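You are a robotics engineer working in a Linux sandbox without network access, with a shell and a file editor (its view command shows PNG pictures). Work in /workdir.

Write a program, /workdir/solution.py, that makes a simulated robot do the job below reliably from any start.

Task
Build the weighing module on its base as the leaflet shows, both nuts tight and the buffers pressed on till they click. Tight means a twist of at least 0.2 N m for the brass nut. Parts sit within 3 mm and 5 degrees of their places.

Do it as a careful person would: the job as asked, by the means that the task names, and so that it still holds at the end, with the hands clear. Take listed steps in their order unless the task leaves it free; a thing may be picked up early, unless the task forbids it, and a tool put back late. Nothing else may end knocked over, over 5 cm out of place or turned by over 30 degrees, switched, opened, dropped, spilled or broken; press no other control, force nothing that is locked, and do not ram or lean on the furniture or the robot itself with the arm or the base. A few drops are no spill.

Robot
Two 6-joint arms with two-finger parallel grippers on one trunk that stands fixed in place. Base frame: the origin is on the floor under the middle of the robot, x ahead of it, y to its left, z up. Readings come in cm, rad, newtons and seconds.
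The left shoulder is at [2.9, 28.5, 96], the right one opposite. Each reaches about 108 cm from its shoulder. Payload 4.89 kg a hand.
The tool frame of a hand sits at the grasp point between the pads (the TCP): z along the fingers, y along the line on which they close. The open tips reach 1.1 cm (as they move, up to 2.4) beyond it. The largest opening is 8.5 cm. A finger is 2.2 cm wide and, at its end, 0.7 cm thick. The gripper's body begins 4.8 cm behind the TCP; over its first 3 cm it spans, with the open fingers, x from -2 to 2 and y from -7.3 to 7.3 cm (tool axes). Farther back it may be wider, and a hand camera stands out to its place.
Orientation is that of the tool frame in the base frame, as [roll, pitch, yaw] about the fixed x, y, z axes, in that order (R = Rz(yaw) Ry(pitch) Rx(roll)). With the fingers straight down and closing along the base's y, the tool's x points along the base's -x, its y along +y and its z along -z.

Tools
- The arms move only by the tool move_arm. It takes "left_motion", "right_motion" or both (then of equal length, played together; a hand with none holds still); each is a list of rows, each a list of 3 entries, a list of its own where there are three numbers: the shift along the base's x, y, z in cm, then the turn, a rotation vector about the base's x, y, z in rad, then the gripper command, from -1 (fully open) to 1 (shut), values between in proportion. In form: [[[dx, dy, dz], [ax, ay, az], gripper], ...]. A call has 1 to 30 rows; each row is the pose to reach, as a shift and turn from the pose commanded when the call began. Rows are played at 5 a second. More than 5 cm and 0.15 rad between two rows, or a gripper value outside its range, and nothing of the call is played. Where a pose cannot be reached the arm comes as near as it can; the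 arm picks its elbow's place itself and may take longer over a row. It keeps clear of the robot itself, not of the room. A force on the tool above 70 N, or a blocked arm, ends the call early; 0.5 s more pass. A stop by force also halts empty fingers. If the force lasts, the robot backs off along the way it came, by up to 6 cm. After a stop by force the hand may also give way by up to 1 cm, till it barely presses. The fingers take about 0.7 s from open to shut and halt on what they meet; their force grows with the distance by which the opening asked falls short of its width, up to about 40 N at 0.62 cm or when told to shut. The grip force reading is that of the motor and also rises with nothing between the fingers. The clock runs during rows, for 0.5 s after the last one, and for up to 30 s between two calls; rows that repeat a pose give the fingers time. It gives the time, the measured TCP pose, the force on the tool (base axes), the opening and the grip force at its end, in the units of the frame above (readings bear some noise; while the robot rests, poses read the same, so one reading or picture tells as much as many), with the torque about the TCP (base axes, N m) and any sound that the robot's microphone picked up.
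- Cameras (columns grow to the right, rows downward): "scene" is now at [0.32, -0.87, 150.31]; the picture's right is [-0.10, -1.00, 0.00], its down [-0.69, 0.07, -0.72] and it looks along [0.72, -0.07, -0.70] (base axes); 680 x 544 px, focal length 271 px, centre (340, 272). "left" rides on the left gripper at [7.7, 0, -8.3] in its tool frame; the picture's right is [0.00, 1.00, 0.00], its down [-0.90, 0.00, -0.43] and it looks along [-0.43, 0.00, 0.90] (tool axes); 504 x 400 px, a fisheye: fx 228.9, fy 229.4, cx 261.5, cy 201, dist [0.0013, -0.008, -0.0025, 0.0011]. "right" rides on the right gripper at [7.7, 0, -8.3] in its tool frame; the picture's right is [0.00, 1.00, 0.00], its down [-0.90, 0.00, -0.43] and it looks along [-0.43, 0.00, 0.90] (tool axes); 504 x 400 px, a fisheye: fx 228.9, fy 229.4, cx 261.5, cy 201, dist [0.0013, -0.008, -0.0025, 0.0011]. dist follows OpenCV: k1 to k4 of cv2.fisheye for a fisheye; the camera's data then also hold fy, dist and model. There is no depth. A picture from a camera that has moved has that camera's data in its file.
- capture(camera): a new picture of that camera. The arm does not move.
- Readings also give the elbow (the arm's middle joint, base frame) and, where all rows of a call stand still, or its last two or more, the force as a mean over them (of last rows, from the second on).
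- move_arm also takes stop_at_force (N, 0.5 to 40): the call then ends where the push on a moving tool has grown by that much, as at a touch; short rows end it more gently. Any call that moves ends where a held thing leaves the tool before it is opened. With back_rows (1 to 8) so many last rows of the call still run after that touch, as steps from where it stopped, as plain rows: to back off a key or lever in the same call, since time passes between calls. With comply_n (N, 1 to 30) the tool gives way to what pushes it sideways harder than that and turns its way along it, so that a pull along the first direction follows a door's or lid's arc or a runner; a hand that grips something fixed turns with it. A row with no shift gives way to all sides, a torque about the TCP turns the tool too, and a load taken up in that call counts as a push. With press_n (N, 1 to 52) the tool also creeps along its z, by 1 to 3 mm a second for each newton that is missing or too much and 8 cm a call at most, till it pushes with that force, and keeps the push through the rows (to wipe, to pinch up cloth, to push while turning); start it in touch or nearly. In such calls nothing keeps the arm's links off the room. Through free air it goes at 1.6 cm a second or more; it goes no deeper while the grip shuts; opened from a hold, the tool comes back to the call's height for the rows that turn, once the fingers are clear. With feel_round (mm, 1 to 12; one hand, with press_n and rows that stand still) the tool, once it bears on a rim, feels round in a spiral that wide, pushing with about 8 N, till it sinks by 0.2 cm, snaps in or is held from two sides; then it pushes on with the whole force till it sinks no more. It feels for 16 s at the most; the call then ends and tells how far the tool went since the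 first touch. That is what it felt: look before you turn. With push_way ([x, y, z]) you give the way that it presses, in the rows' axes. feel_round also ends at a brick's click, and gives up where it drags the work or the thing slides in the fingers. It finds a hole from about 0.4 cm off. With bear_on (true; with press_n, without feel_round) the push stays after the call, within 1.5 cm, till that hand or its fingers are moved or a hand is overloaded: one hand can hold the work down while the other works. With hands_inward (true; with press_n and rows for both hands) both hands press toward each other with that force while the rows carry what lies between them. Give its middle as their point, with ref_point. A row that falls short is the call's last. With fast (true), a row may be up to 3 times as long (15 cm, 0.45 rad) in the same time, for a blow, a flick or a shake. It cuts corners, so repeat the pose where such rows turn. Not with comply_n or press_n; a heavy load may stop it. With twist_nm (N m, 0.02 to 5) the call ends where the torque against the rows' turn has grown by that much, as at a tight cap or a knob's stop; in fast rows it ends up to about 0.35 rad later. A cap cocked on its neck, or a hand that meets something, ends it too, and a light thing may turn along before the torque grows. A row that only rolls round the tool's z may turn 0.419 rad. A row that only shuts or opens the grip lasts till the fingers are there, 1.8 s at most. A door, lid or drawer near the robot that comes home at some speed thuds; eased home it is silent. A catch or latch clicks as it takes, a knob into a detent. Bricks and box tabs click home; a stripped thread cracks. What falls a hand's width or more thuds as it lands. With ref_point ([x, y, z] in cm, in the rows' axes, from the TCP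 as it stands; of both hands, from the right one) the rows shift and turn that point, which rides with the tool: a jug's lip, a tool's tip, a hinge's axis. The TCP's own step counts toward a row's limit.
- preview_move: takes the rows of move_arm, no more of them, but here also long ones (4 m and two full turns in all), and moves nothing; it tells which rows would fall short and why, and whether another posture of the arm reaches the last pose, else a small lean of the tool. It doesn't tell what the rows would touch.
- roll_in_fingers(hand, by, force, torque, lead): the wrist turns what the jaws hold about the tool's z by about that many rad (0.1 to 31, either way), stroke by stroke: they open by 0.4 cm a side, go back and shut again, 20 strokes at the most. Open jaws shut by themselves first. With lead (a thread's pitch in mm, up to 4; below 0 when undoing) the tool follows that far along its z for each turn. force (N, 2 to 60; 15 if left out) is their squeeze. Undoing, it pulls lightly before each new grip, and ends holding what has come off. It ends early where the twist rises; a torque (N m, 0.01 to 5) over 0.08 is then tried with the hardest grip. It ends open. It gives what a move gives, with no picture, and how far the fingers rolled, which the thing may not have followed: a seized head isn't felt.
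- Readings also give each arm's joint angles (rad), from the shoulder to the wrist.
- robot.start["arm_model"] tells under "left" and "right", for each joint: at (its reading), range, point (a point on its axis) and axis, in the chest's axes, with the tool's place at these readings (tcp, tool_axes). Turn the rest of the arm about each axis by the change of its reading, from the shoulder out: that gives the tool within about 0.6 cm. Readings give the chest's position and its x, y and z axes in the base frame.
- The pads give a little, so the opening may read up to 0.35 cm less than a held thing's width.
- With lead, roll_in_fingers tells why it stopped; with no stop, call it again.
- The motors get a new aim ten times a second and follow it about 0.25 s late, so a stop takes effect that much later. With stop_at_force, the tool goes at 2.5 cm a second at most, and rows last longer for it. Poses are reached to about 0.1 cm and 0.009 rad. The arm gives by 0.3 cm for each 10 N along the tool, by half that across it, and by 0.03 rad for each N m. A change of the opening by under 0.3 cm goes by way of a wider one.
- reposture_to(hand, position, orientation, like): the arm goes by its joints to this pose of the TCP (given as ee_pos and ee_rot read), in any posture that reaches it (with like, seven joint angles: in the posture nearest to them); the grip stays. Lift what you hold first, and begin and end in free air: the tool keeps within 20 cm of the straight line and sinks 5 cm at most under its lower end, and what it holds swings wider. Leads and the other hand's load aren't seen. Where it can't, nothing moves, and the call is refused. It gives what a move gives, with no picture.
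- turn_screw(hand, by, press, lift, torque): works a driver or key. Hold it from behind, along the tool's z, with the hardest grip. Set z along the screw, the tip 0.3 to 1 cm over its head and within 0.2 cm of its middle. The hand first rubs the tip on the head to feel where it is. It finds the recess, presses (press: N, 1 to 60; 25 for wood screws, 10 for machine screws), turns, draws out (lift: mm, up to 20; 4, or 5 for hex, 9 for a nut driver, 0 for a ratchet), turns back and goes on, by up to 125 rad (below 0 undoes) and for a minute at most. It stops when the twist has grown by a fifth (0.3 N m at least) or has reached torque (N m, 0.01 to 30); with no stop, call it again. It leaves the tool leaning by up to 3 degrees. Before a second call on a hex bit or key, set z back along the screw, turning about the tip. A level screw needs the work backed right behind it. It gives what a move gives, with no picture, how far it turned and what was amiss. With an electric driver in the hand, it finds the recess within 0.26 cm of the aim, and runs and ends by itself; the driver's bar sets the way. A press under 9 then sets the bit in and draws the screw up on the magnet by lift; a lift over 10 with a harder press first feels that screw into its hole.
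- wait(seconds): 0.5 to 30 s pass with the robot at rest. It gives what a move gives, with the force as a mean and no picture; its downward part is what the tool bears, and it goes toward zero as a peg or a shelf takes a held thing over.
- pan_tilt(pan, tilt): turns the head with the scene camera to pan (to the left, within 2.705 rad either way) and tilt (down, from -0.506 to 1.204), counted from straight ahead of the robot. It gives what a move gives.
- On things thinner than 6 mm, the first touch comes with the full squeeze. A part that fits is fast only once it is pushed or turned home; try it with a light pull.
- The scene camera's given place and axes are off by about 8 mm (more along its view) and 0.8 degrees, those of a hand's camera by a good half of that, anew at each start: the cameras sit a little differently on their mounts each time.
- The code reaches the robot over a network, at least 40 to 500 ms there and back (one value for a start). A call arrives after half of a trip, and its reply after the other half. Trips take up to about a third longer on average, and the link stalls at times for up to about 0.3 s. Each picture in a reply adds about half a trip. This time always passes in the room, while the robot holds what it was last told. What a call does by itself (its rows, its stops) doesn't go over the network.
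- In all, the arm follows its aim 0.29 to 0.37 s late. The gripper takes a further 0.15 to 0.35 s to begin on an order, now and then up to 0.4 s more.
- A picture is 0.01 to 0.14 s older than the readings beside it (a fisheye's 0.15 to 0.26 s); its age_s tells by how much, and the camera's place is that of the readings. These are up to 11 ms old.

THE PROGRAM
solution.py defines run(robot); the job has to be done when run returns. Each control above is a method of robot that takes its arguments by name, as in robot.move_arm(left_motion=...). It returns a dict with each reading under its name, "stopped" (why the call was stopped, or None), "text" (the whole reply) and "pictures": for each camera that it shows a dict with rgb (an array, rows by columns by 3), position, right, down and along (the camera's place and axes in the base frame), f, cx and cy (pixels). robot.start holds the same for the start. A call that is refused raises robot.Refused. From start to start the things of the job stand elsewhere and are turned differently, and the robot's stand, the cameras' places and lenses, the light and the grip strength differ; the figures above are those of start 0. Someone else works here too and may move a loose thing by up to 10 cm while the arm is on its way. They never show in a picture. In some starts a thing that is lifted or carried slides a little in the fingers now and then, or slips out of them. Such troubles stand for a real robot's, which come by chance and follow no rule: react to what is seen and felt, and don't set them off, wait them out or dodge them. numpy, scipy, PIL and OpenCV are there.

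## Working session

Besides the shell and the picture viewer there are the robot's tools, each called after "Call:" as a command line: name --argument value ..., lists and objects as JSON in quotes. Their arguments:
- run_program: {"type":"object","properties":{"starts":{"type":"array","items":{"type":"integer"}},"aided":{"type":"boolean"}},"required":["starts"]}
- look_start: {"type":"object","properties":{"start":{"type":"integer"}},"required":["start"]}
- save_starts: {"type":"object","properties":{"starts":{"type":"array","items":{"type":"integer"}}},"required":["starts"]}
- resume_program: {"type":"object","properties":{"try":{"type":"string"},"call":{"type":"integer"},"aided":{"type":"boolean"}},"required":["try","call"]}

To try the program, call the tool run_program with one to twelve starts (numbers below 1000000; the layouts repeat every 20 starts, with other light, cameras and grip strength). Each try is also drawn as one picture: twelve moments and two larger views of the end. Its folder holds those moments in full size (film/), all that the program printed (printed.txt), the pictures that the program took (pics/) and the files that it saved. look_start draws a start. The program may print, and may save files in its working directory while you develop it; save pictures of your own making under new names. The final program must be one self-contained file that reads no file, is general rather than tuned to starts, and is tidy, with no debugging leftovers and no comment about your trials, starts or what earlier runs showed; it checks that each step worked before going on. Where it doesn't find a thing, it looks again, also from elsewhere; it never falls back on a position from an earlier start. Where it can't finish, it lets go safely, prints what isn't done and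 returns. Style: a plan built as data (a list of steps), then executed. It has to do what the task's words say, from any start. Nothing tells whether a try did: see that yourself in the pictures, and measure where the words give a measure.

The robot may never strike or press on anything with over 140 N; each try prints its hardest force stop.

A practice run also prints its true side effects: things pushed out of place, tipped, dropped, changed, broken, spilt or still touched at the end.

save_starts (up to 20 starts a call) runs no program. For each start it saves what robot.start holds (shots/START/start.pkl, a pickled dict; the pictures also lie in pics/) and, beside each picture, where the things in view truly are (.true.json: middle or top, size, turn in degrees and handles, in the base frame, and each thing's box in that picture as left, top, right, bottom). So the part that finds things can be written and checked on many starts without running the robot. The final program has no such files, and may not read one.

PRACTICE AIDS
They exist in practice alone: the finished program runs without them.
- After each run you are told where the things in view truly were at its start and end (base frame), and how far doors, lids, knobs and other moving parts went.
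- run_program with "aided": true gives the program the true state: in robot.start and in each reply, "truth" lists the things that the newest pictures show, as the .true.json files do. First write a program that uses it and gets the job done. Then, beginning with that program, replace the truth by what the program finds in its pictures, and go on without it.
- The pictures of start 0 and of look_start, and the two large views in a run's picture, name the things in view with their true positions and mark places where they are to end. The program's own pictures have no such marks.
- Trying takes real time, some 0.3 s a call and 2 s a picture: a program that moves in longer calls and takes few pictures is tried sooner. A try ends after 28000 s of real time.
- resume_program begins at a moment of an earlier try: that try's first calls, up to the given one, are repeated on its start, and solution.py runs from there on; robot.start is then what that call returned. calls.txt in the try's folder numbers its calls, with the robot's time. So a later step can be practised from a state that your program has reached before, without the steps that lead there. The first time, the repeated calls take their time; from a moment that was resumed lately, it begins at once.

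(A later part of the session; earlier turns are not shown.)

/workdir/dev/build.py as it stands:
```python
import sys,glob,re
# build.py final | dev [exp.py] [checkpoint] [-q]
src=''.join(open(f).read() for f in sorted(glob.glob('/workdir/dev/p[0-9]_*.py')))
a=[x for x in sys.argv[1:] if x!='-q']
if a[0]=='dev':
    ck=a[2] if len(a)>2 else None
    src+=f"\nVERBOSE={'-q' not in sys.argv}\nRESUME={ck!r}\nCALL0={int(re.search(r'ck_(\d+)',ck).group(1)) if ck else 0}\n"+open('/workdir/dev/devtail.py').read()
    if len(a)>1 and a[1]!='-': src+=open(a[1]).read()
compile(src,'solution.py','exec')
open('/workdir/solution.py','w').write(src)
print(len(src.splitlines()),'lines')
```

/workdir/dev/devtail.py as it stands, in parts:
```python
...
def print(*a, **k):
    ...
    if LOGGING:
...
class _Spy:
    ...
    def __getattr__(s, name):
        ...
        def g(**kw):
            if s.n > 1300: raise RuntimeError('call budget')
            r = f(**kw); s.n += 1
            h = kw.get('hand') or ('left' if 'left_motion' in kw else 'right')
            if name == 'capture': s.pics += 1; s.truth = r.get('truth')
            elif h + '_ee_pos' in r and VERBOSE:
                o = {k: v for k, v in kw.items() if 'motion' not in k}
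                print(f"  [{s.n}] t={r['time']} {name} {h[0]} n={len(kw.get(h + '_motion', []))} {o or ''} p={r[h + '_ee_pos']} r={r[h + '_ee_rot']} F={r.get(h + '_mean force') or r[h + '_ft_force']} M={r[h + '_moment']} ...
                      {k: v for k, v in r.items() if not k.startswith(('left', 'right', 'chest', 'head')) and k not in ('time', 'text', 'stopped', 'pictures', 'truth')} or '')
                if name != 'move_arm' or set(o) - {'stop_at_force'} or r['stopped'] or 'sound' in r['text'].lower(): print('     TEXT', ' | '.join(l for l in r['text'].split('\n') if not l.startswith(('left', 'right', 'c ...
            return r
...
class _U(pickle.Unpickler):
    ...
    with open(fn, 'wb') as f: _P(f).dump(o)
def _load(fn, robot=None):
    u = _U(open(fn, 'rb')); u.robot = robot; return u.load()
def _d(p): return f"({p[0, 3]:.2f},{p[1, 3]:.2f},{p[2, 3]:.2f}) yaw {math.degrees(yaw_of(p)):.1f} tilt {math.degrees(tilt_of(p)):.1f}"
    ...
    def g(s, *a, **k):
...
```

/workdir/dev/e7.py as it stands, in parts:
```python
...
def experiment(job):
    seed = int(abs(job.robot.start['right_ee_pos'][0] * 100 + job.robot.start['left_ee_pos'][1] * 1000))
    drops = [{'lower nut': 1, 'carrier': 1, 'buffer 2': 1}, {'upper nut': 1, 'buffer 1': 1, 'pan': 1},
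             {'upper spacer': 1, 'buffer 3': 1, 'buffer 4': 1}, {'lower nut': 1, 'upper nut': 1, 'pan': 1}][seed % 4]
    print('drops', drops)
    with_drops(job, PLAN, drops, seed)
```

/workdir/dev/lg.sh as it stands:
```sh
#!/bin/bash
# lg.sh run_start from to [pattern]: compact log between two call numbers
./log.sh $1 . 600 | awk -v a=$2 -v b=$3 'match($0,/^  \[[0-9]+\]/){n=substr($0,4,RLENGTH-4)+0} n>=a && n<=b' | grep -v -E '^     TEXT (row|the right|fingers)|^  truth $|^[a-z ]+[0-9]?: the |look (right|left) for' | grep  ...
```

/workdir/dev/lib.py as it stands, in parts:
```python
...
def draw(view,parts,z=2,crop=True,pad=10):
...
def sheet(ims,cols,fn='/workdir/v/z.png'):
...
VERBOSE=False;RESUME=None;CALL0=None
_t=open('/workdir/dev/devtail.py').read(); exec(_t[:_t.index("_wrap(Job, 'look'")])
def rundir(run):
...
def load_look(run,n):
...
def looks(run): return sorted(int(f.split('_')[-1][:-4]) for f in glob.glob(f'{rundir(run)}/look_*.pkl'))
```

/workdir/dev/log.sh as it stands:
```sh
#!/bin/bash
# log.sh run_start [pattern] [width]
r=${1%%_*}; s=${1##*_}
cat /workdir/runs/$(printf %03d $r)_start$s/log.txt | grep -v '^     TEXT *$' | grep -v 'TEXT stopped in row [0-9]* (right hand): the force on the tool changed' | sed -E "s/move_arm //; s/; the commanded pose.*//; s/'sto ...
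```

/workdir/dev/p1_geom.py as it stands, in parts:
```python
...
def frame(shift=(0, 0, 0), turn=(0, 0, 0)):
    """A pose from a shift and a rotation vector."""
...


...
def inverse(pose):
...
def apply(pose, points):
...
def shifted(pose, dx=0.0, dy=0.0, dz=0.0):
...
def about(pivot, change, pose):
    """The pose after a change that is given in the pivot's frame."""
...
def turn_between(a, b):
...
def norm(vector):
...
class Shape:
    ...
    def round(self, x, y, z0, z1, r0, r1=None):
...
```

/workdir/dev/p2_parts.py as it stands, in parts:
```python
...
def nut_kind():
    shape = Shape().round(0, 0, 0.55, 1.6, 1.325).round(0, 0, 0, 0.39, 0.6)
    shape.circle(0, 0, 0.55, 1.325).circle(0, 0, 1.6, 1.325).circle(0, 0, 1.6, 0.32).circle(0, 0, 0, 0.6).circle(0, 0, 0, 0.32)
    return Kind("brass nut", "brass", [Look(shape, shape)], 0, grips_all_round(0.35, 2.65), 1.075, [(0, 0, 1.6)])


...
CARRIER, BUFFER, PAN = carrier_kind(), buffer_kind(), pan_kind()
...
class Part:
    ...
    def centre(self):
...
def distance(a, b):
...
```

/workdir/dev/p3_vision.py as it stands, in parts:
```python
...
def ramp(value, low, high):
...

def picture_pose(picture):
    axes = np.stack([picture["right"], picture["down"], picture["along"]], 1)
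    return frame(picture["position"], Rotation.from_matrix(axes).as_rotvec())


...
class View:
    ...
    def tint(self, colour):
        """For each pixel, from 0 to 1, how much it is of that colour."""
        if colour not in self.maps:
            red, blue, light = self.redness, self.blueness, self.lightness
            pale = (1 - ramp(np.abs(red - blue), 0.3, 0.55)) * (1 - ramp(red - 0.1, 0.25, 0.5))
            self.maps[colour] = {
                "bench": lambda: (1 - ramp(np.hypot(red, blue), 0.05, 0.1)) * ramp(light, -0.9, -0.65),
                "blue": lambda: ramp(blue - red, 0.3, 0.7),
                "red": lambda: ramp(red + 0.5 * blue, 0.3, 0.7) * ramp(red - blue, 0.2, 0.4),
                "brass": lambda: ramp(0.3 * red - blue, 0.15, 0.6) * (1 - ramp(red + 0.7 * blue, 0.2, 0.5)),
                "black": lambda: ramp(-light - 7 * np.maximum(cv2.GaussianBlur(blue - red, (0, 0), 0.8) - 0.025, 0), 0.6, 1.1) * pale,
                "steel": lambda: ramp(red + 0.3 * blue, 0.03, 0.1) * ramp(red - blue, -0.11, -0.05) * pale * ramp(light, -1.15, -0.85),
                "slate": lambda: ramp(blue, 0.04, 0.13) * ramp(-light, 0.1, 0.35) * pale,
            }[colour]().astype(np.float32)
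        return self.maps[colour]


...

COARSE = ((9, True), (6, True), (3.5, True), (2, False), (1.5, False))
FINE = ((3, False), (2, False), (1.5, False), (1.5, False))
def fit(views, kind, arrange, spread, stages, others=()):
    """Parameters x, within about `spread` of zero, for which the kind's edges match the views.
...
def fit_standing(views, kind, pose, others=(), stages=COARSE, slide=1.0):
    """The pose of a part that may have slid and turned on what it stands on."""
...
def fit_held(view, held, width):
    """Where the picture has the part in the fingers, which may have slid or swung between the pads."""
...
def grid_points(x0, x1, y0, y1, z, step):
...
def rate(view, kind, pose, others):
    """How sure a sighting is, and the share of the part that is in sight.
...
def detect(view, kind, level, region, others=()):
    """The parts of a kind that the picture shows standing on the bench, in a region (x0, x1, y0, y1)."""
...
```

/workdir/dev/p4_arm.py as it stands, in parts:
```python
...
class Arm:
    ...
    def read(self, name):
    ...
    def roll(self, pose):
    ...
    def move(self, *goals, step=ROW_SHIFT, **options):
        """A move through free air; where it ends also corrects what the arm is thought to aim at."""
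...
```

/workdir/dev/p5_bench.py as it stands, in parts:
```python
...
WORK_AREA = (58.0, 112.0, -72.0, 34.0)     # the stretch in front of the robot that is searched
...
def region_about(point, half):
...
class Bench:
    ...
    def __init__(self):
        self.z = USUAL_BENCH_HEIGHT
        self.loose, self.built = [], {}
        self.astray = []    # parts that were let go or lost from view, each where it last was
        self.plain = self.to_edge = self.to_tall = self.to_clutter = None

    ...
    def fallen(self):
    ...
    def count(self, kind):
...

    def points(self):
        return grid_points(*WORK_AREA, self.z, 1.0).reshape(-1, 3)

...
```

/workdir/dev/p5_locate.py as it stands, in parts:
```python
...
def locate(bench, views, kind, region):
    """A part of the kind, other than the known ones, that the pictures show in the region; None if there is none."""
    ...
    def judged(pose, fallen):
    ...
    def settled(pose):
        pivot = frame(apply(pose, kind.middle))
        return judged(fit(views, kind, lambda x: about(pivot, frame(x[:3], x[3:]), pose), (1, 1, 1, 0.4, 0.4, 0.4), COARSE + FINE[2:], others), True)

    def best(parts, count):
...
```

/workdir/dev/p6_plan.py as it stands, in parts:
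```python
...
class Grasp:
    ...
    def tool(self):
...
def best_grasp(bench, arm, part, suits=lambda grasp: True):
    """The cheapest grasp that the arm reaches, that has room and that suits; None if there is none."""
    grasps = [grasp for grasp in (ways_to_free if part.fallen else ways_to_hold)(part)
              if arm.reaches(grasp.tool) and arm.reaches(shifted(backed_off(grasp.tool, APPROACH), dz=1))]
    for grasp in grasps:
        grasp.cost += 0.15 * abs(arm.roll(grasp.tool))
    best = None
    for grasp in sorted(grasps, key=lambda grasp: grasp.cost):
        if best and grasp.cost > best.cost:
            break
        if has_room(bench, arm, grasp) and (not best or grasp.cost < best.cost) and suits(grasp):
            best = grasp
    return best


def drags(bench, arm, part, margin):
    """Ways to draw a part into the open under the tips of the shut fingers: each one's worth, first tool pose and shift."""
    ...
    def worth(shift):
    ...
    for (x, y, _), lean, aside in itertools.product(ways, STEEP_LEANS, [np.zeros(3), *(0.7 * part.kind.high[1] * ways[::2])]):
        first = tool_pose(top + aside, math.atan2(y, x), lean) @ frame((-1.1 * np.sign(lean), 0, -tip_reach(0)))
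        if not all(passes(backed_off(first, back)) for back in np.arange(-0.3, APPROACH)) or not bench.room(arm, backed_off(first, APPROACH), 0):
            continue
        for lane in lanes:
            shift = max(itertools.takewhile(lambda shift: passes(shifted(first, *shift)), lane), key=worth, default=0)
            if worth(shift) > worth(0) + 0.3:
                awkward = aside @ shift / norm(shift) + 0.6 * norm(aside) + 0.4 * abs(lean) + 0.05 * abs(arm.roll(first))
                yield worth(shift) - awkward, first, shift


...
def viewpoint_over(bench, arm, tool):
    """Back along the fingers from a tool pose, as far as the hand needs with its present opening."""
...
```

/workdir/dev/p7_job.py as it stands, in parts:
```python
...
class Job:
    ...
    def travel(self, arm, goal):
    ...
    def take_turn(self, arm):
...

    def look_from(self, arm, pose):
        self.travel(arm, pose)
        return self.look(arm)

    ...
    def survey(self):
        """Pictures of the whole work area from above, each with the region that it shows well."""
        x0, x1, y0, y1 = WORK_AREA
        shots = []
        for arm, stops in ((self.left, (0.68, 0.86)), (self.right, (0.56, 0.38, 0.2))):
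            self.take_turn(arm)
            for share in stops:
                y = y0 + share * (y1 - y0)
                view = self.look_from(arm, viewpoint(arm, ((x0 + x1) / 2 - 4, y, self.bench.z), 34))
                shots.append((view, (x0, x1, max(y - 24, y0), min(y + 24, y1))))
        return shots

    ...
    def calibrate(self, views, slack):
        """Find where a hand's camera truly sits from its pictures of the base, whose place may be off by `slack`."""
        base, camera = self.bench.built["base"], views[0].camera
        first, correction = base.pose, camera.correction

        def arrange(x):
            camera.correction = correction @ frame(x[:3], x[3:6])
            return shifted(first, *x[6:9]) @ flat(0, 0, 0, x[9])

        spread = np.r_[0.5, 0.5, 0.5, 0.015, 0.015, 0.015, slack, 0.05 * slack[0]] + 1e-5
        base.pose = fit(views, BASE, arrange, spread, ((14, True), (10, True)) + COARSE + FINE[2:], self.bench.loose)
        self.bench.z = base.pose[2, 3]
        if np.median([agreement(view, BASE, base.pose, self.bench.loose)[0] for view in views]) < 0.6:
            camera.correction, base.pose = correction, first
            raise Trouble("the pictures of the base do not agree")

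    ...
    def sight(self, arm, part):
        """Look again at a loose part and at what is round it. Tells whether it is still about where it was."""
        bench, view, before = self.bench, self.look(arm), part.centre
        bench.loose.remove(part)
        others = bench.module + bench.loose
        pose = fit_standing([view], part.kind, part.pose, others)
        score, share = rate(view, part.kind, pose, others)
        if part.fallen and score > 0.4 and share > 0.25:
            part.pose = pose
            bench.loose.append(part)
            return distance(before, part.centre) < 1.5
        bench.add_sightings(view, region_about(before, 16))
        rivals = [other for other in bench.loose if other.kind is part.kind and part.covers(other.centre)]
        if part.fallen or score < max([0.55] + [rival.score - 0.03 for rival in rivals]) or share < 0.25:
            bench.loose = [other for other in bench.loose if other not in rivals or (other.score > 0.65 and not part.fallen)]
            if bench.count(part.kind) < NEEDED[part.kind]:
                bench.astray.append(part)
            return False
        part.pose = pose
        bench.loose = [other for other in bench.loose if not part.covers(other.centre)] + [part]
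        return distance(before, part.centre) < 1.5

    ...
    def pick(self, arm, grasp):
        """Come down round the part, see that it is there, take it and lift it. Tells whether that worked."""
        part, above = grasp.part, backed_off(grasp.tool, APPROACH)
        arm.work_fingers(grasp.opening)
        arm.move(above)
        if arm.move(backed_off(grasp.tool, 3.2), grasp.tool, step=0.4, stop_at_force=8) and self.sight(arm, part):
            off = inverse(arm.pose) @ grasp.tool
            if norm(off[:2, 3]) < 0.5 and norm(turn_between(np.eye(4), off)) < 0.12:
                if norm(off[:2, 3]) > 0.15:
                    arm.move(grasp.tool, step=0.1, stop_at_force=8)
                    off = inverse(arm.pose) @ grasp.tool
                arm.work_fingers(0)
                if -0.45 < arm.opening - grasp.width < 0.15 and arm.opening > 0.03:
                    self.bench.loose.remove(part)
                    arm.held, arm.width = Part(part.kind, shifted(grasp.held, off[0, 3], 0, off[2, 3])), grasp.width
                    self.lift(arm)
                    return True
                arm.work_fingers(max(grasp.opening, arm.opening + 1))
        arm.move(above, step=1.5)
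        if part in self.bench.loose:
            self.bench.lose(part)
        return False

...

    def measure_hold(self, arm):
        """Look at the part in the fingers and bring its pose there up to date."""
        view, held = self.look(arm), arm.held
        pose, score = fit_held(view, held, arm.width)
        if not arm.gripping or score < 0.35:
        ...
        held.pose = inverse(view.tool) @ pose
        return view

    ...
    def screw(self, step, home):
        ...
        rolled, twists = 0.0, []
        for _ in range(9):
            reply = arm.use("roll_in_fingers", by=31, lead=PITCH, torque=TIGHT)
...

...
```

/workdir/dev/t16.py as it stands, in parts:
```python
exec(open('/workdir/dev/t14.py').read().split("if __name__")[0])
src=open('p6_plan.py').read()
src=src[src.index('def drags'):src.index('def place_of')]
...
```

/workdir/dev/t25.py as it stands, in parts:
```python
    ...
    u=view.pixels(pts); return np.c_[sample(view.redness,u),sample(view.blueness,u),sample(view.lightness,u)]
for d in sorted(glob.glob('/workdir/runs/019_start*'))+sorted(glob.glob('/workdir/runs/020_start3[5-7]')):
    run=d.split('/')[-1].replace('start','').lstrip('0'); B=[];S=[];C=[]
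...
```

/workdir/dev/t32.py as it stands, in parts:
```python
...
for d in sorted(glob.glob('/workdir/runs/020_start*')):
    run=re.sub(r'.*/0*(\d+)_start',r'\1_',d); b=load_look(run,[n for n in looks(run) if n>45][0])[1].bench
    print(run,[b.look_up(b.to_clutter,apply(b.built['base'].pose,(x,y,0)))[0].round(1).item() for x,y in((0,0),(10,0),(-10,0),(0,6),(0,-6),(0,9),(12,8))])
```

```bash
cd /workdir/dev; sed -i 's/for _ in range(9):/for _ in range(15):/' p7_job.py; ./lg.sh 20_31 407 440 . 230 | grep -v 'truth' | grep -E -A7 'choose' | head -30; ./log.sh 20_31 'choose|pick |Trouble|study' 150 | sed -n '/68.69/,$p' | head -44 | cut -c1-130 | grep -v study
```

```text
  choose right MOVE pan buffer (67.65,-32.64,75.04) yaw -47.8 tilt 93.6 cost 3.58 lean 0.55 w 1.78 open 3.6
  [417] t1412 r [70.77,-36.28,81.03] r[3.141,0.55,-0.836] F=[0.46,-0.22,-0.59] M=[-0.01,0.02,0.03] w=8.53  
  [418] t1414 r [70.76,-36.28,81.04] r[3.141,0.55,-0.836] F=[0.01,-0.03,-0.02] M=[0.0,0.04,0.03] w=3.56  
  sight True (67.55,-32.61,75.04) yaw -47.6 tilt 93.6
  [420] t1416 r [70.81,-36.19,81.05] r[-3.142,0.55,-0.827] F=[0.15,-0.02,-0.09] M=[0.01,-0.01,-0.02] w=3.56  
  [421] t1420 r {saf: 8} [69.1,-34.24,76.78] r[-3.142,0.55,-0.827] F=[0.13,0.05,-0.16] M=[-0.05,-0.03,0.01] w=3.56  
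  sight True (67.97,-33.10,75.04) yaw -47.2 tilt 93.6
  [423] t1423 r [70.84,-36.1,81.07] r[-3.139,0.548,-0.836] F=[0.11,0.05,0.02] M=[0.03,-0.01,0.0] w=3.56  
--
  choose right MOVE pan buffer (67.66,-32.63,74.87) yaw -48.8 tilt 87.5 cost 3.49 lean 0.55 w 1.78 open 3.6
  [435] t1462 r [70.85,-36.32,81.11] r[3.138,0.549,-0.848] F=[0.25,0.03,-0.52] M=[0.0,0.03,0.04] w=8.5  
  [436] t1464 r [70.85,-36.32,81.12] r[3.138,0.549,-0.848] F=[0.02,0.05,0.02] M=[-0.02,-0.04,-0.01] w=3.63  
  sight True (67.57,-32.59,74.87) yaw -48.0 tilt 87.5
  [438] t1466 r [70.8,-36.18,81.01] r[3.138,0.55,-0.84] F=[0.26,-0.09,-0.16] M=[0.02,-0.02,0.03] w=3.63  
  [439] t1470 r {saf: 8} [69.02,-34.21,76.81] r[3.138,0.55,-0.84] F=[0.1,-0.29,0.03] M=[0.0,0.0,-0.02] w=3.63  
  sight True (67.99,-33.08,74.87) yaw -47.6 tilt 87.5
  choose right MOVE pan buffer (67.65,-32.64,75.04) yaw -47.8 tilt 93.6 cost 3.58 lean 0.55 w 1.78 open 3.6
  pick False 3.56
  choose right MOVE pan buffer (67.66,-32.63,74.87) yaw -48.8 tilt 87.5 cost 3.49 lean 0.55 w 1.78 open 3.6
  pick False 3.63
  choose right MOVE pan buffer (67.65,-32.65,74.88) yaw -48.3 tilt 87.5 cost 3.49 lean 0.55 w 1.78 open 3.6
  pick False 3.58
  choose right MOVE pan buffer (67.67,-32.66,74.88) yaw -48.1 tilt 87.8 cost 3.50 lean 0.55 w 1.78 open 3.6
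  pick False 3.65
  choose right MOVE pan buffer (67.65,-32.63,74.89) yaw -48.7 tilt 88.0 cost 3.50 lean 0.55 w 1.78 open 3.6
  pick False 3.64
  choose right MOVE pan buffer (67.66,-32.62,74.87) yaw -48.7 tilt 86.7 cost 3.49 lean 0.55 w 1.78 open 3.6
  pick False 3.59
  choose right MOVE pan buffer (67.66,-32.64,74.87) yaw -48.7 tilt 87.4 cost 3.49 lean 0.55 w 1.78 open 3.6
  pick False 3.55
  choose right MOVE pan buffer (67.68,-32.64,74.86) yaw -48.9 tilt 86.0 cost 3.49 lean 0.55 w 1.78 open 3.6
  pick False 3.55
  choose right MOVE pan buffer (67.67,-32.64,74.88) yaw -48.7 tilt 87.2 cost 3.49 lean 0.55 w 1.78 open 3.6
  pick False 3.62
  choose right MOVE pan buffer (67.66,-32.64,74.94) yaw -48.5 tilt 88.8 cost 3.51 lean 0.55 w 1.78 open 3.6
  pick False 3.56
  choose right MOVE pan buffer (67.66,-32.65,74.90) yaw -48.4 tilt 88.0 cost 3.50 lean 0.55 w 1.78 open 3.6
  pick False 3.58
```

```bash
cd /workdir/dev; cat > t33.py <<'E'
exec(open("lib.py").read())
ims=[]
for n in (419,422):
    v,job,arm,why=load_look('20_31',n); b=job.bench; part=b.fallen[0]; oth=[p for p in b.module+b.loose if p is not part]
    ims.append(draw(v,[part],5,pad=22))
    for st in (COARSE,FINE):
        p=fit_standing([v],BUFFER,part.pose,oth,st); print(n,_d(part.pose),'->',_d(p),np.round(rate(v,BUFFER,p,oth),2),'was',np.round(rate(v,BUFFER,part.pose,oth),2), apply(p,BUFFER.middle))
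        ims.append(draw(v,[Part(BUFFER,p)],5,pad=22))
sheet(ims,3)
E
python t33.py
```

```text
419 (67.65,-32.64,75.04) yaw -47.8 tilt 93.6 -> (67.54,-32.60,75.04) yaw -48.0 tilt 93.6 [0.64 1.  ] was [0.6 1. ] [ 68.578 -33.749  74.942]
419 (67.65,-32.64,75.04) yaw -47.8 tilt 93.6 -> (67.56,-32.57,75.04) yaw -50.1 tilt 93.6 [0.63 1.  ] was [0.6 1. ] [ 68.552 -33.761  74.942]
422 (67.55,-32.61,75.04) yaw -47.6 tilt 93.6 -> (67.97,-33.09,75.04) yaw -47.3 tilt 93.6 [0.59 1.  ] was [0.66 1.  ] [ 69.018 -34.226  74.942]
422 (67.55,-32.61,75.04) yaw -47.6 tilt 93.6 -> (67.44,-32.52,75.04) yaw -48.2 tilt 93.6 [0.67 1.  ] was [0.66 1.  ] [ 68.475 -33.672  74.942]
```

View /workdir/v/z.png

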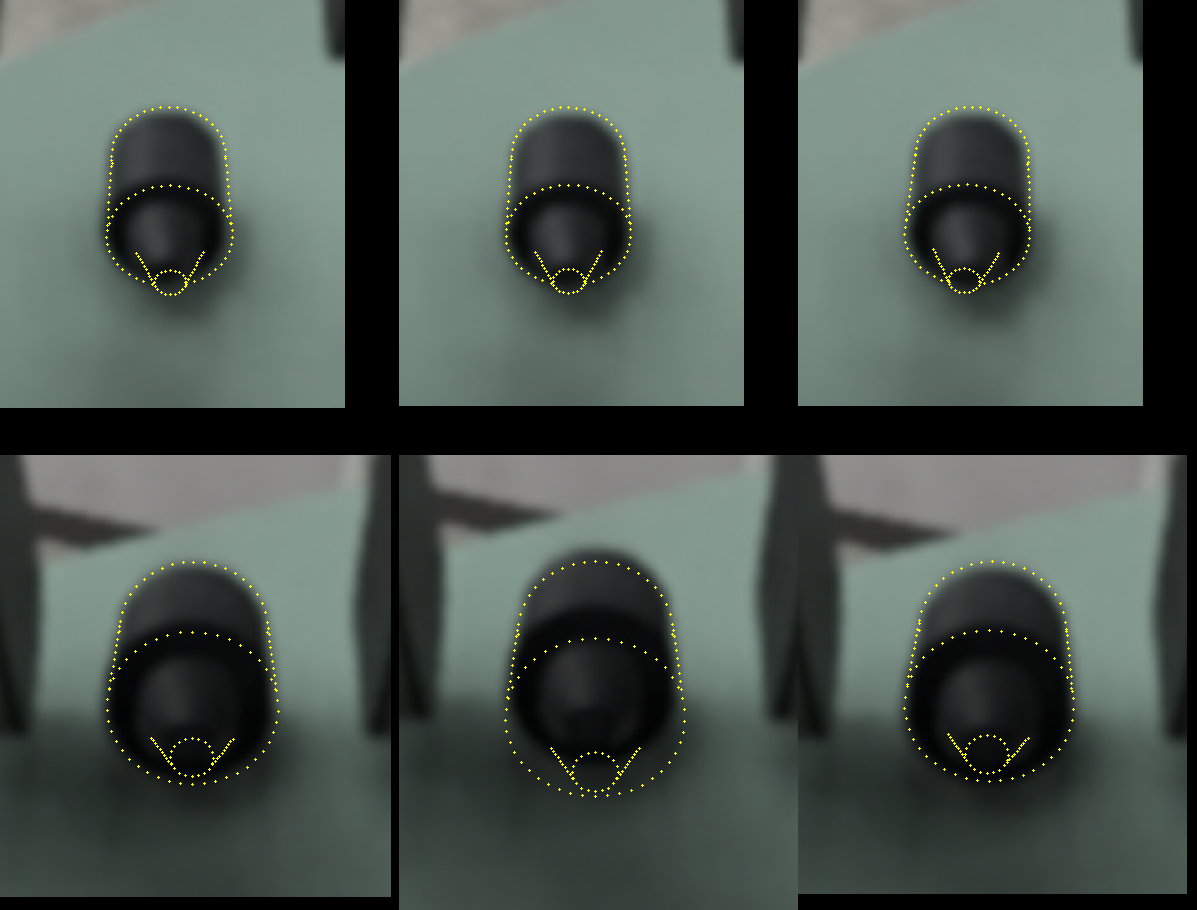

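```bash
cd /workdir/dev; cat > edit.py <<'E'
def sub(fn,*pairs):
    s=open(fn).read()
    for a,b in pairs:
        assert s.count(a)==1,(fn,a,s.count(a)); s=s.replace(a,b)
    open(fn,'w').write(s)
E
python - <<'E'
from edit import sub
sub('p3_vision.py',
('''"black": lambda: ramp(-light - 7 * np.maximum(cv2.GaussianBlur(blue - red, (0, 0), 0.8) - 0.025, 0), 0.6, 1.1) * pale,''',
'''"black": lambda: ramp(-light - mere_shade(red, blue), 0.6, 1.1) * pale,'''),
('''def picture_pose(''','''def mere_shade(red, blue):
    """How much of a pixel's darkness may be shade, going by its having the hue of the base or of the bench."""
    red, blue = (cv2.GaussianBlur(channel, (0, 0), 0.8) for channel in (red, blue))
    return 7 * np.maximum(np.maximum(blue - red - 0.025, 0.05 - red), 0)


def picture_pose('''))
sub('p7_job.py',
('''        pose = fit_standing([view], part.kind, part.pose, others)
        score, share = rate(view, part.kind, pose, others)
        if part.fallen and''','''        poses = [fit_standing([view], part.kind, part.pose, others, stages) for stages in (FINE, COARSE)]
        score, share, pose = max(((*rate(view, part.kind, pose, others), pose) for pose in poses), key=lambda rated: rated[0])
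        if part.fallen and'''))
E
cat > t34.py <<'E'
# buffer scores, old vs new tint, on ordinary looks
exec(open("lib.py").read())
import re
from multiprocessing import Pool
def old(v):
    red,blue,light=v.redness,v.blueness,v.lightness
    return (ramp(-light,.6,1.1)*(1 - ramp(np.abs(red - blue), 0.3, 0.55)) * (1 - ramp(red - 0.1, 0.25, 0.5))).astype(np.float32)
def one(d):
    run=re.sub(r'.*/0*(\d+)_start',r'\1_',d); R=collections.defaultdict(list)
    for n in looks(run):
        v,job,arm,why=load_look(run,n); b=job.bench
        if why=='look_from' and n<15: why='survey'
        elif why=='look_from' or not getattr(job,'now','')=='pan buffer': continue
        out=[]
        for m in (old(v),None):
            v.maps={} if m is None else {'black':m}
            if why=='survey':
                P=detect(v,BUFFER,74,(60,110,-66,30)); out.append(sum(p.score for p in P)/max(len(P),1)); out.append(len(P))
            elif why=='measure_hold' and arm.held and arm.held.kind is BUFFER:
                p,s=fit_held(v,arm.held,arm.width); out+= [s,p[:3,3]]
            elif why in('sight','inspect'):
                C=[p for p in b.module+b.loose if p.kind is BUFFER and not p.fallen and distance(p.centre,arm.aim[:3,3])<3]
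                if C:
                    oth=[p for p in b.module+b.loose if p is not C[0]]
                    ps=[fit_standing([v],BUFFER,C[0].pose,oth,st) for st in ((COARSE,) if m is not None else (FINE,COARSE))]
                    s,p=max(((rate(v,BUFFER,p,oth)[0],p) for p in ps),key=lambda a:a[0]); out+=[s,p[:3,3]]
        if len(out)==4 and (why!='survey' or out[1] or out[3]): R[why].append((out[0],out[2],norm(out[1]-out[3])))
    return run+' '+' | '.join(f"{k} n{len(a)} min {min(x[0] for x in a):.2f}>{min(x[1] for x in a):.2f} mean {np.mean([x[0] for x in a]):.2f}>{np.mean([x[1] for x in a]):.2f} d{max(x[2] for x in a):.2f}" for k,a in R.items())
with Pool(2) as P:
    for r in P.imap(one,sorted(glob.glob('/workdir/runs/019_start*'))): print(r,flush=True)
E
export OMP_NUM_THREADS=1; time python t34.py
```

```text
19_15 survey n4 min 0.68>0.00 mean 0.79>0.51 d4.00 | sight n8 min 0.89>0.93 mean 0.95>0.97 d0.00 | measure_hold n8 min 0.81>0.85 mean 0.89>0.90 d0.00 | inspect n4 min 0.79>0.85 mean 0.89>0.91 d0.00
19_16 survey n5 min 0.77>0.61 mean 0.88>0.76 d0.00 | sight n8 min 0.80>0.95 mean 0.92>0.96 d0.00 | measure_hold n8 min 0.81>0.86 mean 0.88>0.90 d0.00 | inspect n4 min 0.81>0.87 mean 0.88>0.91 d0.00
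19_17 survey n5 min 0.64>0.57 mean 0.77>0.65 d2.00 | sight n10 min 0.88>0.93 mean 0.94>0.96 d0.00 | measure_hold n11 min 0.57>0.57 mean 0.84>0.87 d0.05 | inspect n4 min 0.76>0.83 mean 0.85>0.88 d0.00
19_18 survey n5 min 0.81>0.78 mean 0.87>0.82 d0.00 | sight n8 min 0.76>0.93 mean 0.91>0.96 d0.00 | measure_hold n8 min 0.83>0.86 mean 0.87>0.89 d0.00 | inspect n4 min 0.81>0.85 mean 0.89>0.91 d0.00
19_19 survey n5 min 0.80>0.79 mean 0.88>0.88 d0.00 | sight n8 min 0.75>0.90 mean 0.89>0.96 d0.00 | measure_hold n8 min 0.77>0.78 mean 0.89>0.90 d0.00 | inspect n4 min 0.77>0.83 mean 0.85>0.88 d0.00
19_20 survey n5 min 0.57>0.00 mean 0.65>0.49 d3.00 | sight n11 min 0.63>0.80 mean 0.87>0.90 d0.00 | measure_hold n9 min 0.66>0.68 mean 0.85>0.87 d0.03 | inspect n4 min 0.77>0.80 mean 0.81>0.83 d0.00
19_21 survey n5 min 0.72>0.00 mean 0.84>0.65 d1.00 | sight n8 min 0.70>0.84 mean 0.87>0.94 d0.00 | measure_hold n8 min 0.79>0.85 mean 0.87>0.89 d0.00 | inspect n4 min 0.81>0.84 mean 0.88>0.90 d0.00
19_22 survey n5 min 0.81>0.00 mean 0.83>0.55 d3.00 | sight n8 min 0.83>0.93 mean 0.93>0.97 d0.00 | measure_hold n8 min 0.79>0.85 mean 0.90>0.92 d0.00 | inspect n4 min 0.76>0.82 mean 0.85>0.88 d0.00
19_23 survey n6 min 0.82>0.68 mean 0.89>0.76 d2.00 | sight n12 min 0.00>0.00 mean 0.84>0.86 d0.00 | measure_hold n10 min 0.68>0.49 mean 0.89>0.89 d0.03 | inspect n4 min 0.78>0.84 mean 0.87>0.90 d0.00
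19_24 survey n5 min 0.58>0.00 mean 0.72>0.27 d3.00 | sight n8 min 0.84>0.87 mean 0.93>0.93 d0.00 | measure_hold n8 min 0.83>0.85 mean 0.90>0.92 d0.00 | inspect n4 min 0.79>0.84 mean 0.86>0.88 d0.00
19_26 survey n6 min 0.78>0.62 mean 0.83>0.73 d1.00 | sight n8 min 0.79>0.94 mean 0.89>0.96 d0.00 | measure_hold n8 min 0.84>0.85 mean 0.90>0.91 d0.00 | inspect n4 min 0.80>0.84 mean 0.88>0.90 d0.00
19_27 survey n5 min 0.77>0.71 mean 0.83>0.77 d0.00 | sight n8 min 0.66>0.84 mean 0.86>0.94 d0.00 | measure_hold n8 min 0.82>0.84 mean 0.90>0.91 d0.00 | inspect n4 min 0.71>0.78 mean 0.82>0.85 d0.00
real	0m35.340s
user	1m3.158s
sys	0m2.846s
```

```bash
cd /workdir/dev; python - <<'E'
from edit import sub
sub('p3_vision.py',
('''def mere_shade(red, blue):
    """How much of a pixel's darkness may be shade, going by its having the hue of the base or of the bench."""
    red, blue = (cv2.GaussianBlur(channel, (0, 0), 0.8) for channel in (red, blue))
    return 7 * np.maximum(np.maximum(blue - red - 0.025, 0.05 - red), 0)


''',''),
('''"black": lambda: ramp(-light - mere_shade(red, blue), 0.6, 1.1) * pale,''',
'''"black": lambda: ramp(-light - ramp(cv2.GaussianBlur(blue - red, (0, 0), 0.8), 0.025, 0.17), 0.6, 1.1) * pale,'''))
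E
export OMP_NUM_THREADS=1; time python t34.py
```

```text
19_15 survey n4 min 0.68>0.66 mean 0.79>0.78 d1.00 | sight n8 min 0.89>0.89 mean 0.95>0.95 d0.00 | measure_hold n8 min 0.81>0.85 mean 0.89>0.90 d0.00 | inspect n4 min 0.79>0.85 mean 0.89>0.91 d0.00
19_16 survey n5 min 0.77>0.77 mean 0.88>0.87 d0.00 | sight n8 min 0.80>0.80 mean 0.92>0.92 d0.00 | measure_hold n8 min 0.81>0.86 mean 0.88>0.90 d0.00 | inspect n4 min 0.81>0.87 mean 0.88>0.91 d0.00
19_17 survey n5 min 0.64>0.64 mean 0.77>0.77 d0.00 | sight n10 min 0.88>0.89 mean 0.94>0.94 d0.00 | measure_hold n11 min 0.57>0.58 mean 0.84>0.86 d0.05 | inspect n4 min 0.76>0.84 mean 0.85>0.88 d0.00
19_18 survey n5 min 0.81>0.81 mean 0.87>0.87 d0.00 | sight n8 min 0.76>0.76 mean 0.91>0.91 d0.00 | measure_hold n8 min 0.83>0.85 mean 0.87>0.88 d0.00 | inspect n4 min 0.81>0.85 mean 0.89>0.91 d0.00
19_19 survey n5 min 0.80>0.80 mean 0.88>0.88 d0.00 | sight n8 min 0.75>0.75 mean 0.89>0.89 d0.00 | measure_hold n8 min 0.77>0.78 mean 0.89>0.90 d0.00 | inspect n4 min 0.77>0.83 mean 0.85>0.88 d0.00
19_20 survey n5 min 0.57>0.57 mean 0.65>0.66 d1.00 | sight n11 min 0.63>0.63 mean 0.87>0.87 d0.00 | measure_hold n9 min 0.66>0.71 mean 0.85>0.87 d0.01 | inspect n4 min 0.77>0.80 mean 0.81>0.83 d0.00
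19_21 survey n5 min 0.72>0.72 mean 0.84>0.84 d0.00 | sight n8 min 0.70>0.70 mean 0.87>0.87 d0.00 | measure_hold n8 min 0.79>0.85 mean 0.87>0.88 d0.00 | inspect n4 min 0.81>0.84 mean 0.88>0.90 d0.00
19_22 survey n5 min 0.81>0.79 mean 0.83>0.81 d0.00 | sight n8 min 0.83>0.83 mean 0.93>0.93 d0.00 | measure_hold n8 min 0.79>0.85 mean 0.90>0.92 d0.00 | inspect n4 min 0.76>0.82 mean 0.85>0.88 d0.00
19_23 survey n6 min 0.82>0.82 mean 0.89>0.87 d0.00 | sight n12 min 0.00>0.00 mean 0.84>0.84 d0.00 | measure_hold n10 min 0.68>0.67 mean 0.89>0.90 d0.00 | inspect n4 min 0.78>0.85 mean 0.87>0.90 d0.00
19_24 survey n5 min 0.58>0.58 mean 0.72>0.68 d0.00 | sight n8 min 0.84>0.84 mean 0.93>0.93 d0.00 | measure_hold n8 min 0.83>0.85 mean 0.90>0.92 d0.00 | inspect n4 min 0.79>0.84 mean 0.86>0.88 d0.00
19_26 survey n6 min 0.78>0.78 mean 0.83>0.83 d0.00 | sight n8 min 0.79>0.79 mean 0.89>0.89 d0.00 | measure_hold n8 min 0.84>0.85 mean 0.90>0.91 d0.00 | inspect n4 min 0.80>0.84 mean 0.88>0.90 d0.00
19_27 survey n5 min 0.77>0.77 mean 0.83>0.83 d0.00 | sight n8 min 0.66>0.66 mean 0.86>0.86 d0.00 | measure_hold n8 min 0.82>0.84 mean 0.90>0.91 d0.00 | inspect n4 min 0.71>0.78 mean 0.82>0.85 d0.00
real	0m33.423s
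user	1m2.939s
sys	0m1.274s
```

```bash
cd /workdir/dev; ./log.sh 20_32 'choose|pick |Trouble|study|dragged|sight|put down' 215 | sed -n '/dragged/,$p' | head -42 | sed -E 's/TRUTH \[89[^;]*;/T/; s/brass nut //; s/up \[[^]]*\]//' | cut -c1-190; grep -n -B6 -m2 dragged /workdir/runs/020_start32/log.txt | grep -v TEXT | cut -c1-230
```

```text
  dragged [ 87.2 -16.2  76.3] -> [ 80.4 -12.6  76.3]
  [374] look right for study
  study [ 80.4 -12.6] True centre [ 87.26 -16.24  76.37] (87.23,-16.24,77.17) yaw 9.1 tilt 178.2  s0.87 fallen T [87.3, -16.3, 76.2] yaw 4.0 
  choose None
  dragged [ 87.3 -16.2  76.4] -> [ 80.5 -12.6  76.4]
  [392] look right for study
  study [ 80.5 -12.6] True centre [ 87.24 -16.24  75.89] (87.16,-16.16,75.10) yaw -43.5 tilt 8.2  s0.82 fallen T [87.3, -16.3, 76.2] yaw 5.0 
  choose None
  dragged [ 87.2 -16.2  75.9] -> [ 80.4 -12.6  75.9]
  [409] look right for study
  study [ 80.4 -12.6] True centre [ 82.42 -14.06  75.66] (81.84,-14.08,76.20) yaw 1.9 tilt 133.1  s0.90 fallen T [82.4, -14.1, 75.5] yaw -3.0
  choose left MOVE (81.84,-14.08,76.20) yaw 1.9 tilt 133.1 cost 10.28 lean 0.44 w 2.65 open 4.5
  [423] look left for sight
  sight True (81.80,-14.16,76.20) yaw 2.5 tilt 133.1
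  [426] look left for sight
  sight True (81.79,-14.33,76.20) yaw 13.2 tilt 133.1
  pick False 4.47
  [431] look right for study
  study [ 82.4 -14.2] True centre [ 82.43 -14.06  75.6 ] (81.85,-14.09,76.15) yaw 2.9 tilt 133.4  s0.84 fallen T [82.4, -14.1, 75.5] yaw -3.0
  choose left MOVE (81.85,-14.09,76.15) yaw 2.9 tilt 133.4 cost 10.29 lean 0.44 w 2.65 open 4.5
  [444] look left for sight
  sight True (81.75,-14.25,76.15) yaw 3.5 tilt 133.4
  [447] look left for sight
  sight True (81.79,-14.15,76.15) yaw -4.5 tilt 133.4
  pick False 4.47
  [452] look right for study
  study [ 82.4 -14.2] True centre [ 82.43 -14.06  75.62] (81.85,-14.08,76.17) yaw 2.7 tilt 133.7  s0.84 fallen T [82.4, -14.1, 75.5] yaw -3.0
  choose left MOVE (81.85,-14.08,76.17) yaw 2.7 tilt 133.7 cost 10.31 lean 0.44 w 2.65 open 4.5
  [465] look left for sight
  sight True (81.76,-14.19,76.17) yaw 2.9 tilt 133.7
  [468] look left for sight
  sight True (81.74,-14.41,76.17) yaw 13.1 tilt 133.7
  pick False 4.47
  [473] look right for study
  study [ 82.3 -14.3] True centre [ 82.42 -14.04  75.63] (81.84,-14.07,76.18) yaw 2.6 tilt 133.6  s0.84 fallen T [82.4, -14.1, 75.5] yaw -3.0
  choose left MOVE (81.84,-14.07,76.18) yaw 2.6 tilt 133.6 cost 10.31 lean 0.44 w 2.65 open 4.5
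  [486] look left for sight
  sight True (81.73,-14.21,76.18) yaw 2.2 tilt 133.6
  [489] look left for sight
  sight True (81.76,-14.16,76.18) yaw -1.1 tilt 133.6
  pick True 2.61
  put down; astray ['(74.97,-12.26,74.99) yaw 67.6 tilt 70.1']
615-  [368] t=1283.7 move_arm r n=3  p=[83.06, -13.88, 83.56] r=[-3.14, 0.7, 2.653] F=[0.06, 0.16, -0.4] M=[0.0, 0.0, 0.0] w=0.0 g=25.4  
616-  [369] t=1289.1 move_arm r n=25 {'stop_at_force': 3} p=[85.86, -15.59, 79.4] r=[-3.14, 0.7, 2.654] F=[1.1, 0.1, 0.2] M=[-0.03, -0.02, 0.0] w=0.0 g=26.1 stopped in row 23 (right hand): the force on the tool changed by as much 
618-  [370] t=1295.3 move_arm r n=26 {'press_n': 4, 'push_way': [0, 0, -1]} p=[79.17, -11.98, 76.53] r=[3.141, 0.705, 2.651] F=[2.6, -1.4, 3.6] M=[-0.02, -0.02, 0.0] w=0.0 g=25.4  
620-  [371] t=1298.6 move_arm r n=12 {'stop_at_force': 10} p=[76.28, -10.42, 80.07] r=[-3.14, 0.7, 2.653] F=[-0.02, -0.13, -0.63] M=[0.01, -0.01, 0.01] w=0.0 g=25.8  
621:  dragged brass nut [ 87.2 -16.2  76.3] -> [ 80.4 -12.6  76.3]
--
643-  [386] t=1352.6 move_arm r n=3  p=[83.1, -14.08, 83.48] r=[-3.14, 0.698, 2.649] F=[0.42, -0.19, 0.13] M=[-0.01, 0.0, -0.03] w=0.0 g=34.7  
644-  [387] t=1358.3 move_arm r n=25 {'stop_at_force': 3} p=[85.94, -15.64, 79.45] r=[-3.14, 0.698, 2.658] F=[-0.4, 0.1, 0.5] M=[0.01, 0.04, 0.0] w=0.0 g=35.4 stopped in row 24 (right hand): the force on the tool changed by as muc
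646-  [388] t=1364.5 move_arm r n=26 {'press_n': 4, 'push_way': [0, 0, -1]} p=[79.21, -12.01, 76.55] r=[3.14, 0.707, 2.655] F=[1.3, -1.0, 3.3] M=[-0.07, -0.04, 0.0] w=0.0 g=35.5  
648-  [389] t=1367.8 move_arm r n=12 {'stop_at_force': 10} p=[76.17, -10.42, 80.12] r=[-3.141, 0.701, 2.657] F=[-0.15, 0.08, 0.02] M=[0.01, 0.0, 0.05] w=0.0 g=35.4  
649:  dragged brass nut [ 87.3 -16.2  76.4] -> [ 80.5 -12.6  76.4]
```

```bash
cd /workdir/dev; python - <<'E'
from edit import sub
sub('p5_bench.py',
('''        self.plain = self.to_edge''','''        self.in_vain = []   # tool poses in which a grasp or a drag has been tried
        self.plain = self.to_edge'''),
('''    def points(self):
        return grid_points(*WORK_AREA''','''    def tries_like(self, tool):
        return sum(norm(tried[:3, 3] - tool[:3, 3]) < 0.8 and np.trace(tried[:3, :3].T @ tool[:3, :3]) > 2.95 for tried in self.in_vain)

    def points(self):
        return grid_points(*WORK_AREA'''))
sub('p6_plan.py',
('''grasp.cost += 0.15 * abs(arm.roll(grasp.tool))''','''grasp.cost += 0.15 * abs(arm.roll(grasp.tool)) + 0.7 * bench.tries_like(grasp.tool)'''),
('''yield worth(shift) - awkward, first, shift''','''yield worth(shift) - awkward - bench.tries_like(first), first, shift'''))
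sub('p7_job.py',
('''        self.take_turn(arm)
        self.travel(arm, viewpoint_over(bench, arm, first))
''','''        bench.in_vain.append(first)
        self.take_turn(arm)
        self.travel(arm, viewpoint_over(bench, arm, first))
'''),
('''and norm(turn_between(np.eye(4), off)) < 0.12:''','''and norm(turn_between(np.eye(4), off)) < (0.12 if part.kind.period else 0.25):'''),
('''        arm.move(above, step=1.5)
        if part in''','''        self.bench.in_vain.append(grasp.tool)
        arm.move(above, step=1.5)
        if part in'''))
sub('devtail.py',('''def _load(fn, robot=None):''','''Bench.in_vain = []
def _load(fn, robot=None):'''))
E
cat > t35.py <<'E'
exec(open("lib.py").read())
for run,ns in (('20_35',(360,362,364,366,368)),('20_36',(324,326,328,330,332)),('20_37',(303,305,307,309,311)),('20_30',(521,523,525,527,529)),('20_33',(289,291,293,295,297)),('20_31',(245,247,249,251,253))):
    ns=[n for n in looks(run) if n>=ns[0]-2][:5]
    L=[load_look(run,n) for n in ns]; job=L[-1][1]; b=job.bench; kind=b.astray[0].kind
    part=locate(b,[l[0] for l in L],kind,region_about(b.astray[0].centre,18)); b.loose.append(part); b.astray=[]; out=''
    for it in range(4):
        G=[(a.name,g) for a in (job.right,job.left) if (g:=best_grasp(b,a,part))]
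        if G: out+=' '.join(f'G {n} cost {g.cost:.1f} lean {math.acos(min(1,-g.tool[2,2])):.2f}' for n,g in G); break
        for m in (.25,0,-.3):
            S=[(*d,a.name) for a in (job.right,job.left) for d in drags(b,a,part,m)]
            if S: break
        if not S: out+='X'; break
        w,first,sh,n=max(S,key=lambda o:o[0]); out+=f'drag {n} m{m} {sh.round(1)} lean {math.acos(min(1,-first[2,2])):.2f}; '; part.pose=shifted(part.pose,*sh)
    print(run,kind.name,part.centre.round(1),'s%.2f'%part.score,'in base',apply(inverse(b.built['base'].pose),part.centre).round(1),out)
E
python t35.py
```

```text
20_35 pan buffer [ 80.7 -16.4  76.4] s0.66 in base [ 5.5 -4.5  2.4] G right cost 7.8 lean 0.31 G left cost 7.9 lean 0.31
20_36 pan buffer [ 93.4 -14.3  76.3] s0.59 in base [3.3 8.1 2.3] drag right m0.25 [ 1.8 -1.1  0. ] lean 0.30; drag right m0.25 [ 2.8 -0.   0. ] lean 0.00; G right cost 6.5 lean 0.00
20_37 pan buffer [ 86.5 -17.2  82.3] s0.81 in base [6.1 1.3 8.2] G right cost 2.9 lean 0.02 G left cost 3.7 lean 0.55
20_30 weighing pan [ 83.8 -16.7  83.4] s0.45 in base [ 5.6 -1.5  9.4] G right cost 2.7 lean 0.15 G left cost 4.0 lean 0.31
20_33 brass nut [ 95.9 -24.4  76.3] s0.86 in base [3.3 5.7 2.3] X
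20_31 pan carrier [ 85.1 -11.3  81.3] s0.81 in base [-4.7 -0.1  7.3] G right cost 2.7 lean 0.01 G left cost 4.0 lean 0.55
```

```bash
cd /workdir/dev; cat > t36.py <<'E'
exec(open("lib.py").read())
run='20_36'; L=[load_look(run,n) for n in (324,326,328,330,332)]; b=L[-1][1].bench; V=[l[0] for l in L]
part=locate(b,V,BUFFER,region_about(b.astray[0].centre,18)); oth=b.module+b.loose
print(_d(part.pose),part.score,[np.round(rate(v,BUFFER,part.pose,oth),2) for v in V])
sheet([draw(v,[part],2,pad=40) for v in V],5)
E
python t36.py
```

```text
(87.28,-13.60,76.36) yaw 14.9 tilt 91.0 0.5905140109418072 [array([0.69, 0.53]), array([0.71, 0.31]), array([0., 0.]), array([0.51, 1.  ]), array([0.57, 1.  ])]
```

View /workdir/v/z.png

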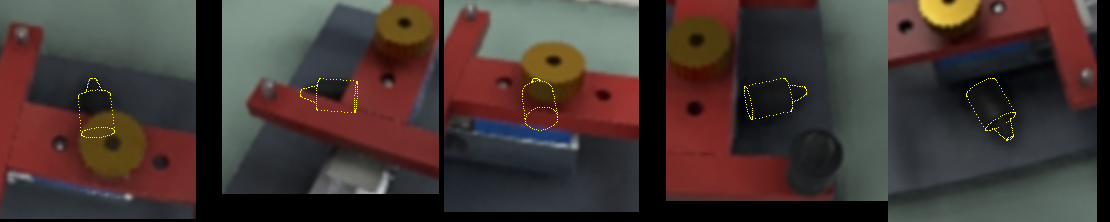

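```bash
cd /workdir/dev; python - <<'E'
from edit import sub
sub('p5_locate.py',
('''        pivot = frame(apply(pose, kind.middle))
        return judged(fit(views, kind, lambda x: about(pivot, frame(x[:3], x[3:]), pose), (1, 1, 1, 0.4, 0.4, 0.4), COARSE + FINE[2:], others), True)
''','''        pivot, stages = frame(apply(pose, kind.middle)), (WIDE if kind is PAN else ()) + COARSE + FINE[2:]
        return judged(fit(views, kind, lambda x: about(pivot, frame(x[:3], x[3:]), pose), (1, 1, 1, 0.4, 0.4, 0.4), stages, others), True)
'''))
sub('p3_vision.py',('COARSE = ((9,','WIDE = ((20, True), (14, True), (10, True))\nCOARSE = ((9,'))
sub('p7_job.py',('((14, True), (10, True)) + COARSE','WIDE[1:] + COARSE'))
E
cat > t37.py <<'E'
exec(open("lib.py").read())
from multiprocessing import Pool
def one(a):
    n0,k=a; ns=[n for n in looks('20_30') if n>=n0][:5]; L=[load_look('20_30',n) for n in ns]; b=L[-1][1].bench
    p=locate(b,[l[0] for l in L],PAN,region_about(np.array([83.9,-16.9])+np.random.default_rng(k).normal(size=2),18))
    return f'{n0}: z{p.centre[2]:.1f} s{p.score:.2f}'
with Pool(2) as P: print(P.map(one,[(n,k) for n in (511,521,642,663) for k in range(4)]))
E
export OMP_NUM_THREADS=1; time python t37.py
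```

```text
['511: z84.5 s0.76', '511: z84.5 s0.76', '511: z84.5 s0.76', '511: z84.5 s0.76', '521: z84.5 s0.75', '521: z84.5 s0.75', '521: z84.5 s0.75', '521: z84.5 s0.75', '642: z84.5 s0.79', '642: z84.5 s0.79', '642: z84.5 s0.79', '642: z84.5 s0.79', '663: z84.5 s0.76', '663: z84.5 s0.76', '663: z84.5 s0.76', '663: z84.5 s0.76']
real	3m1.243s
user	5m51.511s
sys	0m2.918s
```

```bash
cd /workdir/dev; sed -i 's/s.n > 1300/s.n > 850/' devtail.py; python - <<'E'
from edit import sub
s=open('e7.py').read()
a=s.index("    drops = [{"); b=s.index("    print('drops'")
s=s[:a]+"""    drops = [{'lower spacer': 1, 'upper nut': 1, 'buffer 2': 1}, {'load cell': 1, 'buffer 1': 1, 'pan': 1},
             {'upper spacer': 1, 'carrier': 1, 'buffer 4': 1}, {'carrier': 1, 'buffer 3': 1, 'pan': 1}][seed % 4]
"""+s[b:]
open('e7.py','w').write(s)
E
python build.py dev e7.py
```

```text
2177 lines
```

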